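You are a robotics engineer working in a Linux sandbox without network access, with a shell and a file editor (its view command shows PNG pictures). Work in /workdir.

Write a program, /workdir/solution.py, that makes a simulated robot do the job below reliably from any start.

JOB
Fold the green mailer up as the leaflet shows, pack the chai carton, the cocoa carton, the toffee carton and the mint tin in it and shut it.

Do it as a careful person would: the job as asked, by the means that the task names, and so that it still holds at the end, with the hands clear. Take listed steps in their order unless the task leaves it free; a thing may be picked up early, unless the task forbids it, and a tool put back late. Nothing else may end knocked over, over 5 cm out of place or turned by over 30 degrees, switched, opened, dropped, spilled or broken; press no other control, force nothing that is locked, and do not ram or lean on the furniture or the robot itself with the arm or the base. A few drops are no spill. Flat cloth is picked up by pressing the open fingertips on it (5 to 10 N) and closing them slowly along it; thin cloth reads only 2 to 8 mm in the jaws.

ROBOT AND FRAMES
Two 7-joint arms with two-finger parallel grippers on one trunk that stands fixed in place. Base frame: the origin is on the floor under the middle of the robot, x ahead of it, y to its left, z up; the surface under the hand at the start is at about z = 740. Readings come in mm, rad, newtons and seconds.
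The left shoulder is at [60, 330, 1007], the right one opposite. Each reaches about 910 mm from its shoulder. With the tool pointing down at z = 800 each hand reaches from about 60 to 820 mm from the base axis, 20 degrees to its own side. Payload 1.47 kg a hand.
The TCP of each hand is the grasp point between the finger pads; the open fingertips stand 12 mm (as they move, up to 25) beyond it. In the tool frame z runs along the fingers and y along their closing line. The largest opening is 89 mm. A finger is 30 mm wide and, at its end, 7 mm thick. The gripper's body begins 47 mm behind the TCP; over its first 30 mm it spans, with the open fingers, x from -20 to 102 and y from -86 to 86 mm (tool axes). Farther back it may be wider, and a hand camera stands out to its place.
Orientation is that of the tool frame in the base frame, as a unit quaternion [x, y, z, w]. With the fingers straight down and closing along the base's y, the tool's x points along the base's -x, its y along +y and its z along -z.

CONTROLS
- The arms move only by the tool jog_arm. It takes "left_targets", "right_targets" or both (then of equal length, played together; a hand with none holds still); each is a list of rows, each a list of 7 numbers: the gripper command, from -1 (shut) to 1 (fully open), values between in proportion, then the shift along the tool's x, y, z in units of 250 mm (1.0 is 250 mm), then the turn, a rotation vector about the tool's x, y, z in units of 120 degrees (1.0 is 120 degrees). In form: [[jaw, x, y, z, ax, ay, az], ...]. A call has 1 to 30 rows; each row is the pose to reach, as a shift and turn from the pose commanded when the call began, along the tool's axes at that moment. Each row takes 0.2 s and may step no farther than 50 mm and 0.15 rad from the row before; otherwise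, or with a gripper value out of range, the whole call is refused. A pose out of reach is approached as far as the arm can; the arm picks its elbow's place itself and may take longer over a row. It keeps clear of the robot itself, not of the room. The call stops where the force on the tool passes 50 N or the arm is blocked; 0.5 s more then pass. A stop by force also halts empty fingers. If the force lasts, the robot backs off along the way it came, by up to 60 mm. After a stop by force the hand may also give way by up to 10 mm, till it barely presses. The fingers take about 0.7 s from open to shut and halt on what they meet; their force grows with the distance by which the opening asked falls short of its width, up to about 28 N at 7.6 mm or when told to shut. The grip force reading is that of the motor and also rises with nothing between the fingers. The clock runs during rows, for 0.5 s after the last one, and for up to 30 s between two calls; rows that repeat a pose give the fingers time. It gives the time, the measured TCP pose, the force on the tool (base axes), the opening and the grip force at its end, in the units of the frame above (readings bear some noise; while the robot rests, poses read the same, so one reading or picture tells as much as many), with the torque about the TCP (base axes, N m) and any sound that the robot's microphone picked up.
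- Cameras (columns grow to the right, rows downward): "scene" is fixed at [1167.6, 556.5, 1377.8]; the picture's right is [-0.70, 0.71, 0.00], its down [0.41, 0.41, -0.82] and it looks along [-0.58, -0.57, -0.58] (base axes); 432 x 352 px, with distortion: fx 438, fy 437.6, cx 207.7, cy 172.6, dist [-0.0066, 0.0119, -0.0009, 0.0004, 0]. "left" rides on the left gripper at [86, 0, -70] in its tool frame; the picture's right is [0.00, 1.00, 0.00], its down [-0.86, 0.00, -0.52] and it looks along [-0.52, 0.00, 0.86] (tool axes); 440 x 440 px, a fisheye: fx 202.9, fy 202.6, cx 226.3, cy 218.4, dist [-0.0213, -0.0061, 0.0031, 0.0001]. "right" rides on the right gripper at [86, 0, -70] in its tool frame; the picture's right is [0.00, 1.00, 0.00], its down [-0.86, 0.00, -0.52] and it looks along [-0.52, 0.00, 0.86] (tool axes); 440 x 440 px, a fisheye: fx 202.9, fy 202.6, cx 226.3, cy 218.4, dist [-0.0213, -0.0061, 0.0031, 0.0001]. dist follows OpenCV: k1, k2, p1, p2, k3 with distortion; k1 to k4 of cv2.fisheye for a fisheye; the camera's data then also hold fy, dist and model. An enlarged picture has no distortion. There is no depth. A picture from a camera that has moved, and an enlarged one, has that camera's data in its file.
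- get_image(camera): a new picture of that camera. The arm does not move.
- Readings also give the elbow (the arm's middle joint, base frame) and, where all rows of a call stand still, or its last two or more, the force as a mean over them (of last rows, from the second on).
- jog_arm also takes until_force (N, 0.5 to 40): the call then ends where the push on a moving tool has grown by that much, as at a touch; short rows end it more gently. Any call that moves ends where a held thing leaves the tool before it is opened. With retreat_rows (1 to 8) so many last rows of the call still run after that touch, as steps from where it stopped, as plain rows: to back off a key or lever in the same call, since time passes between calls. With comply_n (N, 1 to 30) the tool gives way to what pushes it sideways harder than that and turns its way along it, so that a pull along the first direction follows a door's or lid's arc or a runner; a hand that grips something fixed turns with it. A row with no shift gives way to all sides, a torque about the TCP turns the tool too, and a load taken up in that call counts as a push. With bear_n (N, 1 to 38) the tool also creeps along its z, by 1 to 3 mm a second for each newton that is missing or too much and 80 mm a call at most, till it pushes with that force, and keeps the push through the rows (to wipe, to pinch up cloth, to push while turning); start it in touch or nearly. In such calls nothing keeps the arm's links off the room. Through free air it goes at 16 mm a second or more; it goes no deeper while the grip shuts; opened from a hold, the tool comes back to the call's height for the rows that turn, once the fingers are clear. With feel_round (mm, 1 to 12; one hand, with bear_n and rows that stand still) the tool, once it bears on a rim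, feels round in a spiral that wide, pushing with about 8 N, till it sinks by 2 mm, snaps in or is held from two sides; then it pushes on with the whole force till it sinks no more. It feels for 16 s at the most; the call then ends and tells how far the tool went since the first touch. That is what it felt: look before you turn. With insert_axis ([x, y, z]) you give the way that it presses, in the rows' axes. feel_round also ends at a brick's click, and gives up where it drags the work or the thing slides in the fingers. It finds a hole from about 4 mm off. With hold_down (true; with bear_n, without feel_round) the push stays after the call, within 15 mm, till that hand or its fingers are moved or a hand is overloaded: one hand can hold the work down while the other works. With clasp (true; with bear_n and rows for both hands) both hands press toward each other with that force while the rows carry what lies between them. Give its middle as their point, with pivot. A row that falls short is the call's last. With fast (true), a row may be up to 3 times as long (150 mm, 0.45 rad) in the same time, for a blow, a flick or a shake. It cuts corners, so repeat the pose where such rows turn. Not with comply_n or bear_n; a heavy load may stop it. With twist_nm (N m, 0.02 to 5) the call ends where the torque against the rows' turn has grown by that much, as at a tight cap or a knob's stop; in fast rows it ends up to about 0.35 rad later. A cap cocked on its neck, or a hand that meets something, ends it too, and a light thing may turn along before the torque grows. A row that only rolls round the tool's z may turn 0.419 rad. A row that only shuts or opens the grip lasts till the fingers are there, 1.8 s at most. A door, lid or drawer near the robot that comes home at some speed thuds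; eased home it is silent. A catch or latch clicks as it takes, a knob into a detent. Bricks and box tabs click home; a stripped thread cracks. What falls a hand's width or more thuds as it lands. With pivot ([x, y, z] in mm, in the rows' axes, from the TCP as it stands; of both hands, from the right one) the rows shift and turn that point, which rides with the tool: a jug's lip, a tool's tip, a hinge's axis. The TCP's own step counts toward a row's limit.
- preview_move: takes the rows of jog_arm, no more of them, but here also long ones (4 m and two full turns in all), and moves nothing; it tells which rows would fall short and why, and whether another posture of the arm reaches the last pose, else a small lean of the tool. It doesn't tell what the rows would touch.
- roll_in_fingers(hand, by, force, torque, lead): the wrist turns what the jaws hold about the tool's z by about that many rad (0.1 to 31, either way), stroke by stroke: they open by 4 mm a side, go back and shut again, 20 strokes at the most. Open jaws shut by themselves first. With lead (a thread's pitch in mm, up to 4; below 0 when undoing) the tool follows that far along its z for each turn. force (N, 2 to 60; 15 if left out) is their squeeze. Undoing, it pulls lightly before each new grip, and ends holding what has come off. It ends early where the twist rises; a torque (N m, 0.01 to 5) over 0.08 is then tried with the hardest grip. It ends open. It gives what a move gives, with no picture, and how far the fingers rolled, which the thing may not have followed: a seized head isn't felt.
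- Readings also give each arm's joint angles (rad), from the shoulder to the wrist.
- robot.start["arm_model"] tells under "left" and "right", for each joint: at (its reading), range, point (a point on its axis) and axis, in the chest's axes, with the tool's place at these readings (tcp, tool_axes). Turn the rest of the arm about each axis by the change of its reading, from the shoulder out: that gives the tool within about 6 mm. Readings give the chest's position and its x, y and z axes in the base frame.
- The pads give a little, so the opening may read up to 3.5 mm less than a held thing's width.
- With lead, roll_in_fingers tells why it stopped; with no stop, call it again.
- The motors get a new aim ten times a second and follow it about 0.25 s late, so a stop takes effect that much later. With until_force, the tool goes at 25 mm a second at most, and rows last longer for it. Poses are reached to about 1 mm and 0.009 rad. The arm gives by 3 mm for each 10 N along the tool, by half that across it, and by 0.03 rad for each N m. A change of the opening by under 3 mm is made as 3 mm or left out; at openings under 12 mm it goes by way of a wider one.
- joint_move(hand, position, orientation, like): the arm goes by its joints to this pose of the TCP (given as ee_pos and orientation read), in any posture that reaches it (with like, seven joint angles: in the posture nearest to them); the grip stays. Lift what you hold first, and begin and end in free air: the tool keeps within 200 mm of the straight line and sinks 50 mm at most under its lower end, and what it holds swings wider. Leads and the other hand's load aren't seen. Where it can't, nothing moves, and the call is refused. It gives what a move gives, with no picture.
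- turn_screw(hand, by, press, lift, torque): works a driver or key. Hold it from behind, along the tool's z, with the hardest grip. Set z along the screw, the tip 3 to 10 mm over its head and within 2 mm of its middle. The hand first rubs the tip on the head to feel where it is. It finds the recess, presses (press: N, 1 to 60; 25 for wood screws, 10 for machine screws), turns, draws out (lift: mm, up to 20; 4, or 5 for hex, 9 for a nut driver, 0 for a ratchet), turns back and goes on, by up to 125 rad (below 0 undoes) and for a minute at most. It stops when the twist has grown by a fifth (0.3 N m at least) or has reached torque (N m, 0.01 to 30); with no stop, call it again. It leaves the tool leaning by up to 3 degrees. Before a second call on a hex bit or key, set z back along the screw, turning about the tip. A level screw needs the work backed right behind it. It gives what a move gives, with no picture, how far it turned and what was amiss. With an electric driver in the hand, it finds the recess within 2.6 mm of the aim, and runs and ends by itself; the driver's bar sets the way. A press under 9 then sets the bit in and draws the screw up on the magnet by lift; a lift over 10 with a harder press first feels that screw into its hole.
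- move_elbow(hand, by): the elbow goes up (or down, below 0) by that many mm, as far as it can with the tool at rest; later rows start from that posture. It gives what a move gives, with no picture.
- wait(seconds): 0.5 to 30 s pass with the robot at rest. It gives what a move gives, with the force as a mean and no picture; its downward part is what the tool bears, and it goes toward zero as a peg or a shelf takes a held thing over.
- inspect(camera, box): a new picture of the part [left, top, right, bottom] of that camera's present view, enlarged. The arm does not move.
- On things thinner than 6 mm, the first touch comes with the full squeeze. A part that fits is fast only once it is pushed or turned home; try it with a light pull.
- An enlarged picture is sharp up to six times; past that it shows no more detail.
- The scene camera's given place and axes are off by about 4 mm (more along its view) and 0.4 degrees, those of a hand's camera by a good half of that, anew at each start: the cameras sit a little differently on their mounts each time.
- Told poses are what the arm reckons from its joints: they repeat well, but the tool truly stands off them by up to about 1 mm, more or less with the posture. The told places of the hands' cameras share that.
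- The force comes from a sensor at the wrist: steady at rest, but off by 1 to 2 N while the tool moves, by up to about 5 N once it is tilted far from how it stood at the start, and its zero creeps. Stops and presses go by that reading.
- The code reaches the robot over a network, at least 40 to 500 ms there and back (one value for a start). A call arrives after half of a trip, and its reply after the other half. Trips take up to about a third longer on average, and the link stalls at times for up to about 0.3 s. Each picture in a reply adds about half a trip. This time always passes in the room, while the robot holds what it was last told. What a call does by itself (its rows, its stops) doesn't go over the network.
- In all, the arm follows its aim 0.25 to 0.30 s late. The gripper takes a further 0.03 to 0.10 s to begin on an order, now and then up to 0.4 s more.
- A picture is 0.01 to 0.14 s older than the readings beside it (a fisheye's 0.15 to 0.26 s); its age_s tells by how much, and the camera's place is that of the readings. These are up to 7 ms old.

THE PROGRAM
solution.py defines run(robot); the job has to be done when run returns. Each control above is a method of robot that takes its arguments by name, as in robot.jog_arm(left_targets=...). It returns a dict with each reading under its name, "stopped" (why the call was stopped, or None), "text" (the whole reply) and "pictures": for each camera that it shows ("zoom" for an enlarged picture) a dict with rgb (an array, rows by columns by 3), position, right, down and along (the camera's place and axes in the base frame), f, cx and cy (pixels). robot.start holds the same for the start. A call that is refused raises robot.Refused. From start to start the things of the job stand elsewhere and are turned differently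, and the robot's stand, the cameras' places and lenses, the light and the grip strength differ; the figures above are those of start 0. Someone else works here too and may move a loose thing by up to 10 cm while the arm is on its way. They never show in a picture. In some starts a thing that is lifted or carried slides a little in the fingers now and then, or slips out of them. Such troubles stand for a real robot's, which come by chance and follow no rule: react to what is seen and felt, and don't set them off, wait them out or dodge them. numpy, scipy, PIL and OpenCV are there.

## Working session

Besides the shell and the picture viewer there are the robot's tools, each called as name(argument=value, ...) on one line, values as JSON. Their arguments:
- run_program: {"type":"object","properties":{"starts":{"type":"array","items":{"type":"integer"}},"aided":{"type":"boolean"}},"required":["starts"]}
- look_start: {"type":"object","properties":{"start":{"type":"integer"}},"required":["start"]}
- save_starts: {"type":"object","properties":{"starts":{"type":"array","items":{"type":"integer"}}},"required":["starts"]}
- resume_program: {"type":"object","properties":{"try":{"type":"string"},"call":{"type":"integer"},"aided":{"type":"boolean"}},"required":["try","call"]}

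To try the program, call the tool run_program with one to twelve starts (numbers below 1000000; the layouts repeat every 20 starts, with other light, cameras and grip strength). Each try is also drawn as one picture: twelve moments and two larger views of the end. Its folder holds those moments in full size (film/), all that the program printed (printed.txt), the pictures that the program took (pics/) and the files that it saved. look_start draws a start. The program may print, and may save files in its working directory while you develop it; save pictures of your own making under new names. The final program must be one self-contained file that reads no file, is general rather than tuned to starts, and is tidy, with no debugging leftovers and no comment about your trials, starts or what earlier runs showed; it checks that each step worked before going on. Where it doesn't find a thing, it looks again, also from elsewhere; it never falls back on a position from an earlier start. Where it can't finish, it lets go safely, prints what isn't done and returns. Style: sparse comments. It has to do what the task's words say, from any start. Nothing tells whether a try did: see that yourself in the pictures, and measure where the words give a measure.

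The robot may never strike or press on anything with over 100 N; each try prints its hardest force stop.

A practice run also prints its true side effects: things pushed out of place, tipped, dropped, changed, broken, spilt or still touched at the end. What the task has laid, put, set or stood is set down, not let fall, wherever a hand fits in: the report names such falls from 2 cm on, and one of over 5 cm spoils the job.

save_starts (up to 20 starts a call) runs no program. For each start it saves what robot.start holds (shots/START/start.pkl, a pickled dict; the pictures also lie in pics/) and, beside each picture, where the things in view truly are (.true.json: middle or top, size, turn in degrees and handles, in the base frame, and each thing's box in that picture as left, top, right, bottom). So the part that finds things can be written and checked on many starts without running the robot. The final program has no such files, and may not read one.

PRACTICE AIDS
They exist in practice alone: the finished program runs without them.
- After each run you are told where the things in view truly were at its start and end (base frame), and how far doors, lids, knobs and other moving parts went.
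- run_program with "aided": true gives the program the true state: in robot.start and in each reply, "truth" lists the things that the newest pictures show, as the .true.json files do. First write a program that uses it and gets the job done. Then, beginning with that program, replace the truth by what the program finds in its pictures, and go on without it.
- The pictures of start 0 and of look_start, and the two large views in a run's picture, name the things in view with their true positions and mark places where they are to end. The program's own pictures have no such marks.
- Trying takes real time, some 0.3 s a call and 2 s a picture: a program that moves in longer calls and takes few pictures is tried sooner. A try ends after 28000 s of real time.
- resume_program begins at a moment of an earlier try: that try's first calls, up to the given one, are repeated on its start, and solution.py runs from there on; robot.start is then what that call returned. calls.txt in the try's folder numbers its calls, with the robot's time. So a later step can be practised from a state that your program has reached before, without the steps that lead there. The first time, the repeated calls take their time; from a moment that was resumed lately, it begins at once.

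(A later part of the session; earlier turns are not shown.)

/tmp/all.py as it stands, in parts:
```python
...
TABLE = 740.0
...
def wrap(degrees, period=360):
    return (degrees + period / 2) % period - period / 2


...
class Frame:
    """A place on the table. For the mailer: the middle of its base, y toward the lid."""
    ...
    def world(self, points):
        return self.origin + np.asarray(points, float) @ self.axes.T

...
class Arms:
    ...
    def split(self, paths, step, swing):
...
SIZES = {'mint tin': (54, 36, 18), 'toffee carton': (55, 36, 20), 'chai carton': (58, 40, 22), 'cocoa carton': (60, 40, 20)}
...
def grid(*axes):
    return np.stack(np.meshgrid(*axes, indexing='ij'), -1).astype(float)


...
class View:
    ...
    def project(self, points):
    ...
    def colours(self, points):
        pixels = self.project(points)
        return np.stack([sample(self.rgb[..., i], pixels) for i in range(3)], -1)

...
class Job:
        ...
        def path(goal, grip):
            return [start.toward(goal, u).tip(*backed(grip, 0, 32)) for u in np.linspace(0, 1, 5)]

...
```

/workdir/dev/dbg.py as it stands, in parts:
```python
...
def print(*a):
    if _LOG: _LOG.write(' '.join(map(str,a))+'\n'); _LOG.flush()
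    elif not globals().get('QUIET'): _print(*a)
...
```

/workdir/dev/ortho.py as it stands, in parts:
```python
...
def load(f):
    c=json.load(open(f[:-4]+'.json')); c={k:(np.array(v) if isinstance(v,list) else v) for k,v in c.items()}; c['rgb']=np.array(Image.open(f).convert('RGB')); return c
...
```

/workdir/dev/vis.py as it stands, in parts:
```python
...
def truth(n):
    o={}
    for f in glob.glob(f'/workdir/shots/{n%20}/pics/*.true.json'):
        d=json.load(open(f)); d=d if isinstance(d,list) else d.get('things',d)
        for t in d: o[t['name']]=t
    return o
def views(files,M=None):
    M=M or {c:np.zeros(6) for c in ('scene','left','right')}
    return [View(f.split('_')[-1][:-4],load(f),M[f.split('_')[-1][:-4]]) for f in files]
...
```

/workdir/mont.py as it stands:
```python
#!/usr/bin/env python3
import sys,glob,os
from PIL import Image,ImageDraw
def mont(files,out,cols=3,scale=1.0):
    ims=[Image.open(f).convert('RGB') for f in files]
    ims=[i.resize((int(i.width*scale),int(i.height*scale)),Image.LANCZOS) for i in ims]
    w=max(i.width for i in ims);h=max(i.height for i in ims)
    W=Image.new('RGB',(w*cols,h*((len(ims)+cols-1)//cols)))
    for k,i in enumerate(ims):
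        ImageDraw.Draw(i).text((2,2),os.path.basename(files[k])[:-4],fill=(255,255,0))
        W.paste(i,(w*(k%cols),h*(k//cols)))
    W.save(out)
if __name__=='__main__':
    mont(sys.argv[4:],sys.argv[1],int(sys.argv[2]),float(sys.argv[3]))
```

resume_program(try="029_start77", call=410, aided=true)

```text
start 77: the program ran to its end; ended at 675 s after 7 calls; force stops 2, the hardest at 55 N; side effects: none; picture: runs/030_start77/film.png
truly, at the start (base frame, mm): green mailer middle [447.0, 65.0, 741.0], turned 157.0 degrees; chai carton middle [767.0, 6.0, 751.0], turned 3.0 degrees; green mailer inside top [446.0, 61.0, 743.0], turned 157.0 degrees; cocoa carton middle [664.0, -119.0, 750.0], turned 152.0 degrees; toffee carton middle [817.0, -86.0, 750.0], turned 84.0 degrees; mint tin middle [674.0, 156.0, 749.0], turned 37.0 degrees; leaflet middle [613.0, -301.0, 873.0], turned -179.0 degrees; green mailer front wall middle [478.0, 139.0, 741.0], turned to 0.0 degrees (shut 90.0, open 0.0); green mailer left lid wing middle [476.0, -121.0, 741.0], turned to 0.0 degrees (shut 90.0, open 0.0); green mailer right front ear middle [379.0, 179.0, 741.0], turned to -0.0 degrees (shut 90.0, open 0.0); green mailer left back ear middle [516.0, -50.0, 741.0], turned to 0.0 degrees (shut 90.0, open 0.0); green mailer left front ear middle [577.0, 96.0, 741.0], turned to -0.0 degrees (shut 90.0, open 0.0); green mailer left inner wall middle [614.0, -5.0, 741.0], turned to -0.0 degrees (shut 90.0, open 0.0); green mailer left wall top middle [585.0, 7.0, 741.0], turned to -0.0 degrees (shut 90.0, open 0.0); green mailer right outer wall middle [339.0, 110.0, 741.0], turned to -0.0 degrees (shut 90.0, open 0.0); green mailer left outer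 wall middle [556.0, 19.0, 741.0], turned to -0.0 degrees (shut 90.0, open 0.0)
truly, at the end (base frame, mm): green mailer middle [346.0, 166.0, 817.0], turned 92.0 degrees; chai carton middle [636.0, 128.0, 751.0], turned -2.0 degrees; green mailer inside top [350.0, 166.0, 820.0], turned 92.0 degrees; cocoa carton middle [632.0, -39.0, 760.0], turned 158.0 degrees; toffee carton middle [683.0, -38.0, 750.0], turned 104.0 degrees; mint tin middle [448.0, 158.0, 749.0], turned 177.0 degrees; green mailer left outer wall middle [371.0, 78.0, 799.0], turned to 89.6 degrees (shut 90.0, open 0.0); green mailer left wall top middle [394.0, 82.0, 781.0], turned to 82.1 degrees (shut 90.0, open 0.0); green mailer left back ear middle [388.0, 82.0, 823.0], turned to 89.4 degrees (shut 90.0, open 0.0); green mailer left lid wing middle [468.0, 71.0, 794.0], turned to 1.3 degrees (shut 90.0, open 0.0); green mailer back wall middle [401.0, 167.0, 839.0], turned to 90.1 degrees (shut 90.0, open 0.0); green mailer lid middle [465.0, 169.0, 794.0], turned to -6.3 degrees (shut 90.0, open 0.0); green mailer right back ear middle [383.0, 252.0, 823.0], turned to 89.5 degrees (shut 90.0, open 0.0); green mailer right lid wing middle [462.0, 267.0, 794.0], turned to 1.4 degrees (shut 90.0, open 0.0); green mailer right outer wall middle [366.0, 255.0, 799.0], turned to 89.6 degrees (shut 90.0, open 0.0); green mailer tuck flap middle [529.0, 171.0, 755.0], turned to -2.1 degrees (shut 90.0, open 0.0)
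truly, parts that move: green mailer front wall turns from 90 (shut) to 0 (open) degrees: 0 at the start, 0 to 149 on the way, 89.2 at the end; green mailer left lid wing turns from 90 (shut) to 0 (open) degrees: 0 at the start, 0 to 6.6 on the way, 1.3 at the end; green mailer right front ear turns from 90 (shut) to 0 (open) degrees: -0 at the start, -29.7 to 159.7 on the way, 89.5 at the end; green mailer left back ear turns from 90 (shut) to 0 (open) degrees: 0 at the start, -1.3 to 159.1 on the way, 89.4 at the end; green mailer left front ear turns from 90 (shut) to 0 (open) degrees: -0 at the start, -29.7 to 156 on the way, 89.5 at the end; green mailer left inner wall turns from 90 (shut) to 0 (open) degrees: -0 at the start, -0 to 109.3 on the way, 97.1 at the end; green mailer left wall top turns from 90 (shut) to 0 (open) degrees: -0 at the start, -0 to 95.4 on the way, 82.1 at the end; green mailer right outer wall turns from 90 (shut) to 0 (open) degrees: -0 at the start, -3.6 to 90.5 on the way, 89.6 at the end
```

```bash
cd /workdir && cut -c1-170 runs/030_start77/log.txt | sed -n '5,$p'; python3 mont.py /tmp/m.png 2 1 $(ls runs/030_start77/pics/*zoom*.png | tail -3 | head -2)
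```

```text
END 476,100,91 s0.00 err 130.3,-66.3,-0.8 E281 M 69,129,77 92 t129 mint 59,27,9 177 t180 toff -142,-204,10 104 t0 chai 25,-160,11 -2 t180 coco -142,-153,20 158 t17 bw=90 
Not done: shutting the lid (stopped in row 15 (right hand): the force on the tool passed its limit at 50 N (the readings are from after the stop); the commanded pose is n
```

save_starts(starts=[100,101,102,103,104,105,106,107,108,109,110,111,112,113,114,115,116,117,118,119])

```text
shots/100: start.pkl, pics/000_scene.true.json, pics/000_right.true.json, pics/000_left.true.json
shots/101: start.pkl, pics/000_scene.true.json, pics/000_right.true.json, pics/000_left.true.json
shots/102: start.pkl, pics/000_scene.true.json, pics/000_right.true.json, pics/000_left.true.json
shots/103: start.pkl, pics/000_scene.true.json, pics/000_right.true.json, pics/000_left.true.json
shots/104: start.pkl, pics/000_scene.true.json, pics/000_right.true.json, pics/000_left.true.json
shots/105: start.pkl, pics/000_scene.true.json, pics/000_right.true.json, pics/000_left.true.json
shots/106: start.pkl, pics/000_scene.true.json, pics/000_right.true.json, pics/000_left.true.json
shots/107: start.pkl, pics/000_scene.true.json, pics/000_right.true.json, pics/000_left.true.json
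shots/108: start.pkl, pics/000_scene.true.json, pics/000_right.true.json, pics/000_left.true.json
shots/109: start.pkl, pics/000_scene.true.json, pics/000_right.true.json, pics/000_left.true.json
shots/110: start.pkl, pics/000_scene.true.json, pics/000_right.true.json, pics/000_left.true.json
shots/111: start.pkl, pics/000_scene.true.json, pics/000_right.true.json, pics/000_left.true.json
shots/112: start.pkl, pics/000_scene.true.json, pics/000_right.true.json, pics/000_left.true.json
shots/113: start.pkl, pics/000_scene.true.json, pics/000_right.true.json, pics/000_left.true.json
shots/114: start.pkl, pics/000_scene.true.json, pics/000_right.true.json, pics/000_left.true.json
shots/115: start.pkl, pics/000_scene.true.json, pics/000_right.true.json, pics/000_left.true.json
shots/116: start.pkl, pics/000_scene.true.json, pics/000_right.true.json, pics/000_left.true.json
shots/117: start.pkl, pics/000_scene.true.json, pics/000_right.true.json, pics/000_left.true.json
shots/118: start.pkl, pics/000_scene.true.json, pics/000_right.true.json, pics/000_left.true.json
shots/119: start.pkl, pics/000_scene.true.json, pics/000_right.true.json, pics/000_left.true.json
```

```bash
cd /workdir; cat > /tmp/hue.py <<'E'
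import sys; sys.path.insert(0,'/workdir/dev')
from vis import *
D={}
for d in glob.glob('/workdir/shots/*')+glob.glob('/workdir/runs/*'):
    D[int(d.split('/')[-1].split('start')[-1])]=d
S={};TT=[]
for n,d in sorted(D.items()):
    T=truth(n)
    for c in ('scene','left','right'):
        f=f'{d}/pics/000_{c}.png'
        if not glob.glob(f) or int(d.split('/')[-1][:3].strip('_') or 0) in (27,28,30) and 'runs' in d: continue
        v=views([f])[0]
        seen=v.colours(grid(np.arange(400,950,10),np.arange(-280,130,10),[TABLE]).reshape(-1,3)); seen=seen[seen[:,1]>30]
        table=np.median(seen[seen[:,0]>=np.percentile(seen[:,0],60)],0); TT.append([table[0]/table[1],table[2]/table[1],table[1]])
        for g in [*SIZES,'green mailer']:
            F=Frame(*T[g]['centre'][:2],T[g]['yaw']); P=grid(np.arange(-22,23,2),np.arange(-14,15,2),[SIZES[g][2]]) if g in SIZES else grid(np.arange(-70,70,9),np.arange(-80,200,9),[3])
            col=v.colours(F.world(P)).reshape(-1,3)
            if np.isnan(col).any() or np.linalg.norm(v.project(F.origin)-220)>200 or (c!='scene' and v.project(F.origin)[1]>230): continue
            h=cv2.cvtColor(np.float32(col/table*160)[None],cv2.COLOR_RGB2HSV)[0]; h=h[h[:,1]>=np.median(h[:,1])]; h[:,0]=wrap(h[:,0]-150)+150
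            S.setdefault(g,[]).append([*np.median(h,0),np.median(h[:,1]*h[:,2])])
print(len(D),'table',np.round(np.percentile(TT,[0,5,50,95,100],axis=0).T,2).tolist())
for g,a in S.items(): print(g,len(a),*[np.round(np.percentile(a,[0,3,10,50,90,97,100],axis=0)[:,i]*k).astype(int) for i,k in enumerate((1,100,1,1))])
E
python3 /tmp/hue.py
```

```text
58 table [[0.98, 1.02, 1.08, 1.13, 1.16], [0.72, 0.77, 0.81, 0.86, 0.88], [121.29, 142.41, 168.09, 210.99, 237.86]]
mint tin 60 [210 210 210 212 214 217 222] [14 33 43 56 62 63 64] [158 164 167 173 194 212 273] [ 27  74  81  99 106 110 116]
toffee carton 58 [224 239 252 258 260 260 262] [ 4 25 29 46 52 53 54] [105 118 125 135 166 238 283] [ 7 46 50 63 69 71 79]
chai carton 57 [  3  16  21  24  26  26 227] [17 26 50 65 72 73 77] [140 158 161 169 180 201 301] [ 33  55  83 106 119 126 126]
cocoa carton 59 [-11  -1  13  19  22 261 316] [ 9  9 13 38 44 48 50] [ 72  74  77  83 109 171 213] [12 14 19 31 35 37 38]
green mailer 155 [147 149 153 155 156 157 158] [37 38 38 39 40 40 41] [ 77  80  85  91  97 100 104] [31 32 33 36 38 39 41]
```

```bash
cd /workdir && for s in 61 67 77; do grep -E "^END" runs/029_start$s/log.txt | tail -2 | head -1 | sed 's/ mint.*bw=/ bw=/'; sed -n '/STEP shut/,$p' runs/029_start$s/log.txt | sed 's/ q[-0-9.,]*//' | cut -c1-120 | sed -n '5,7p;14,16p'; done; grep -n "tf=" runs/029_start77/log.txt | sed 's/ q[-0-9.,]*//' | cut -c1-160 | head -4; cat dev/loc.py; sed -n 1,200p dev/sim.py | cut -c1-220 | grep -n "def \|class \|friction\|mass\|density"; python3 -c "
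import pickle,glob
print({tuple(pickle.load(open(f,'rb'))['chest position']) for f in glob.glob('shots/*/start.pkl')},{tuple(pickle.load(open(f,'rb'))['arm_model']['left']['point'][0]) for f in glob.glob('shots/*/start.pkl')})"
```

```text
END 477,53,91 s0.57 err -0.4,0.7,0.4 E231 M -1,-0,1 91 t0 bw=90 fw=90 lbe=90 lfe=90 liw=100 llw=94 low=90 lwt=79 rbe=89 rfe=90 riw=99 rlw=94 row=90 rwt=80 tf=70
#358 t590 |L -0,37,149 o54 F1,-1,1 | tf=89  
#359 t593 |L 0,10,133 o45 F0,1,3 | M -1,-2,1 91 t0 mint 28,-5,12 1 t0 toff -27,-5,13 -179 t0 chai 28,-2,32 -178 t0 coco 
#360 t594 |L -0,-6,117 o45 F-0,1,5 | lid=27 tf=111  
#367 t602 |L -0,-43,69 o62 F-1,-0,3 | lid=74 tf=102  
#368 t603 |L 1,-46,64 o62 F-1,-1,2 | lid=82 tf=96  
#369 t604 |L 0,-45,62 o62 F-0,-1,3 | lid=86 tf=94  
END 478,38,82 s0.62 err -0.3,-0.1,-0.4 E130 M 0,-0,1 82 t0 bw=90 fw=90 lbe=90 lfe=90 liw=99 llw=95 low=90 lwt=80 rbe=89 rfe=90 riw=98 rlw=95 row=90 rwt=81 tf=71
#394 t759 |L 0,37,151 o54 F1,-0,1 | tf=89  
#395 t761 |L -0,11,133 o48 F-0,1,1 | lid=11 tf=106  
#396 t763 |L 0,-6,118 o44 F1,0,4 | M 1,-5,1 82 t0 mint 28,-6,12 -7 t0 toff -26,-9,13 171 t0 chai 29,-7,32 172 t0 coco -2
#403 t772 |L -0,-45,66 o62 F0,-1,3 | M 1,-20,1 81 t0 lid=79 tf=99  
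#404 t773 |L -0,-45,63 o62 F-1,-1,3 | lid=84 tf=95  
#405 t774 |L -0,-45,61 o62 F-0,-0,3 | lid=87 tf=93  
END 476,100,91 s0.66 err -0.7,-0.3,0.2 E281 M 0,-1,1 91 t0 bw=90 fw=89 lbe=90 lfe=89 liw=99 llw=95 low=90 lwt=80 rbe=89 rfe=89 riw=98 rlw=94 row=90 rwt=82 tf=70
#414 t687 |L 1,37,150 o54 | lid=1 tf=89  
#415 t690 |L 1,11,133 o52 F-1,0,1 T18,-9,5 | M 1,-22,1 92 t0 mint 30,-27,12 3 t0 toff -24,-24,13 2 t0 chai 31,-28,32 -17
#416 t691 |L -1,-6,124 o53 F2,4,15 T81,13,-5 | M -0,-24,1 91 t0 mint 29,-29,12 2 t0 toff -25,-26,13 2 t0 chai 29,-31,32 
#423 t700 |L -1,-50,87 o83 F1,-2,27 T184,-14,-8 | lid=41 tf=51  
#424 t701 |L -1,-50,87 o89 F0,-2,26 T165,-17,-22 | tf=49  
#425 t702 |L -1,-49,86 o91 F2,-0,28 T192,-28,-22 |   
350:#384 t615 |L 56,27,143 o3 F-1,-0,2 | tf=122  
352:#386 t623 |L 149,-11,183 o24 F0,1,0 | tf=71  
377:END 476,100,91 s0.66 err -0.7,-0.3,0.2 E281 M 0,-1,1 91 t0 mint 29,-1,12 2 t0 toff -25,-0,13 1 t0 chai 29,-1,32 -179 t0 coco -29,-1,33 -179 t0 bw=90 fw=89 l
382:#414 t687 |L 1,37,150 o54 | lid=1 tf=89  
import sys,glob; sys.path.insert(0,'/workdir/dev')
from sim import Sim
LOCAL=1
class Eyes:
    def __init__(s,a): pass
open('/tmp/all.py','w').write(''.join(open(f).read() for f in sorted(glob.glob('/workdir/src/*.py'))+['/workdir/dev/dbg.py'])); exec(compile(open('/tmp/all.py').read(),'/tmp/all.py','exec'))
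def setup(**k):
    global QUIET
    s=Sim(**k); j=Job(s); q=globals().get('QUIET'); QUIET=1; true_box(j)
    j.arms.go({'left':[(vec(450,200,1000),turn(Z,a)@tool(Z,X),0) for a in (-120,-60,0)],'right':[(vec(400,-300,1090),turn(Z,a)@tool(Z,X),0) for a in (120,60,0)]}); QUIET=q
    return s,j
6:def ext(o): return np.sqrt(55**2-(35.465-(89-o)/2)**2)-29.95
8:def rect(x0,x1,y0,y1): return [(x0,y0),(x1,y0),(x1,y1),(x0,y1)]
11:def panels():
26:def build(edge,near,mu,items):
28:    def mesh(n,v): meshes.append('<mesh name="%s" vertex="%s"/>'%(n,S(v))); return 'type="mesh" mesh="%s" name="%s"'%(n,n)
29:    def body(n):
31:        j='<freejoint name="m"/>' if par is None else '<joint name="%s" pos="%s" axis="%d %d %d" stiffness="%f" frictionloss="%f" damping="%f" armature="2e-5" solreffriction="0.004 1" solimpfriction=".99 .999 .001"/>'%(n
35:        return '<body name="%s">%s%s%s</body>'%(n,j,''.join('<geom %s density="170" rgba=".2 .55 .3 1" friction="%f"/>'%(mesh(k,[(x,y,z) for x,y in v for z in(-1.5,1.5)]),mu[0]) for k,v in G.items()),''.join(body(k) for 
36:    def box(n,x0,x1,y0,y1,z0,z1): return 'type="box" name="%s" pos="%s" size="%s"'%(n,S([(x0+x1)/2,(y0+y1)/2,(z0+z1)/2]),S([abs(x1-x0)/2,abs(y1-y0)/2,abs(z1-z0)/2]))
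39:        ct='contype="%d" conaffinity="%d" mass=".05"'%((2,5) if h=='L' else (4,3))
40:        g=lambda t,c=col,f=.35:'<geom %s %s rgba="%s" friction="%f"/>'%(t,ct,c,f)
49:        W+='<body name="%s" gravcomp="1"><joint type="free" name="%s"/><inertial pos="0 0 0" mass="2" diaginertia=".01 .01 .01"/><site name="%s"/>%s</body><body mocap="true" name="%sm"><site name="%sm"/></body>'%(h,h,h,b
53:    for n,(c,yaw,sz) in items.items(): W+='<body name="%s" pos="%s" euler="0 0 %f"><freejoint/><geom name="%s" type="box" size="%s" mass=".025" rgba=".8 .5 .2 1" friction=".4"/></body>'%(n,S([*c,743.2+sz[2]/2]),yaw,n,S(A
56:class Arm:
57:    def __init__(s,m):
59:    def fk(s,q):
64:    def track(s,p,R):
72:class Sim:
73:    class Refused(Exception): pass
74:    def __init__(s,c=(460,150),yaw=90,edge=210,near=310,mu=(.35,.9),angles={},items={},hands=None):
91:    def aim(s,h,p,R,j):
94:    def between(s,h):
96:    def links(s,h,p,R):
101:    def tick(s):
110:    def forces(s):
126:    def report(s,all=False):
129:    def reply(s,stopped=None,text=''):
134:        def thing(n,b):
138:    def row(s,T,n=10):
151:    def jog_arm(s,left_targets=None,right_targets=None,**kw):
159:    def wait(s,seconds):
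164:    def get_image(s,camera): return s.reply()
165:    def snap(s,label='',views=None):
179:    def hull(s,g,cache={}):
189:    def sheet(s,cols=4,f='/workdir/pics/s.png'):
{(-0.0, 0.1, 1006.9), (-0.1, 0.1, 1007.0), (0.2, -0.2, 1007.0), (0.1, -0.2, 1007.1), (0.2, 0.1, 1007.1), (-0.0, 0.2, 1007.0), (-0.0, -0.1, 1007.0), (0.1, 0.1, 1006.9), (0.0, 0.2, 1007.1), (0.2, 0.1, 1006.9), (-0.1, 0.2, 1007.0), (0.0, -0.1, 1007.2), (-0.0, -0.1, 1006.8), (0.1, -0.1, 1007.0), (0.1, -0.1, 1007.1), (0.0, 0.0, 1007.0), (0.1, 0.2, 1007.2), (0.0, 0.0, 1007.1), (-0.2, -0.1, 1006.9), (0.1, -0.1, 1006.9), (-0.2, 0.0, 1007.0), (0.1, -0.0, 1007.0), (-0.0, -0.0, 1006.9), (-0.1, -0.0, 1007.0), (0.1, -0.0, 1007.1), (-0.1, -0.1, 1006.7), (-0.0, 0.1, 1007.1), (0.0, -0.2, 1007.1), (-0.0, 0.1, 1006.8), (0.1, 0.0, 1006.9), (-0.1, 0.0, 1006.9)} {(60.0, 330.0, 0.0)}
```

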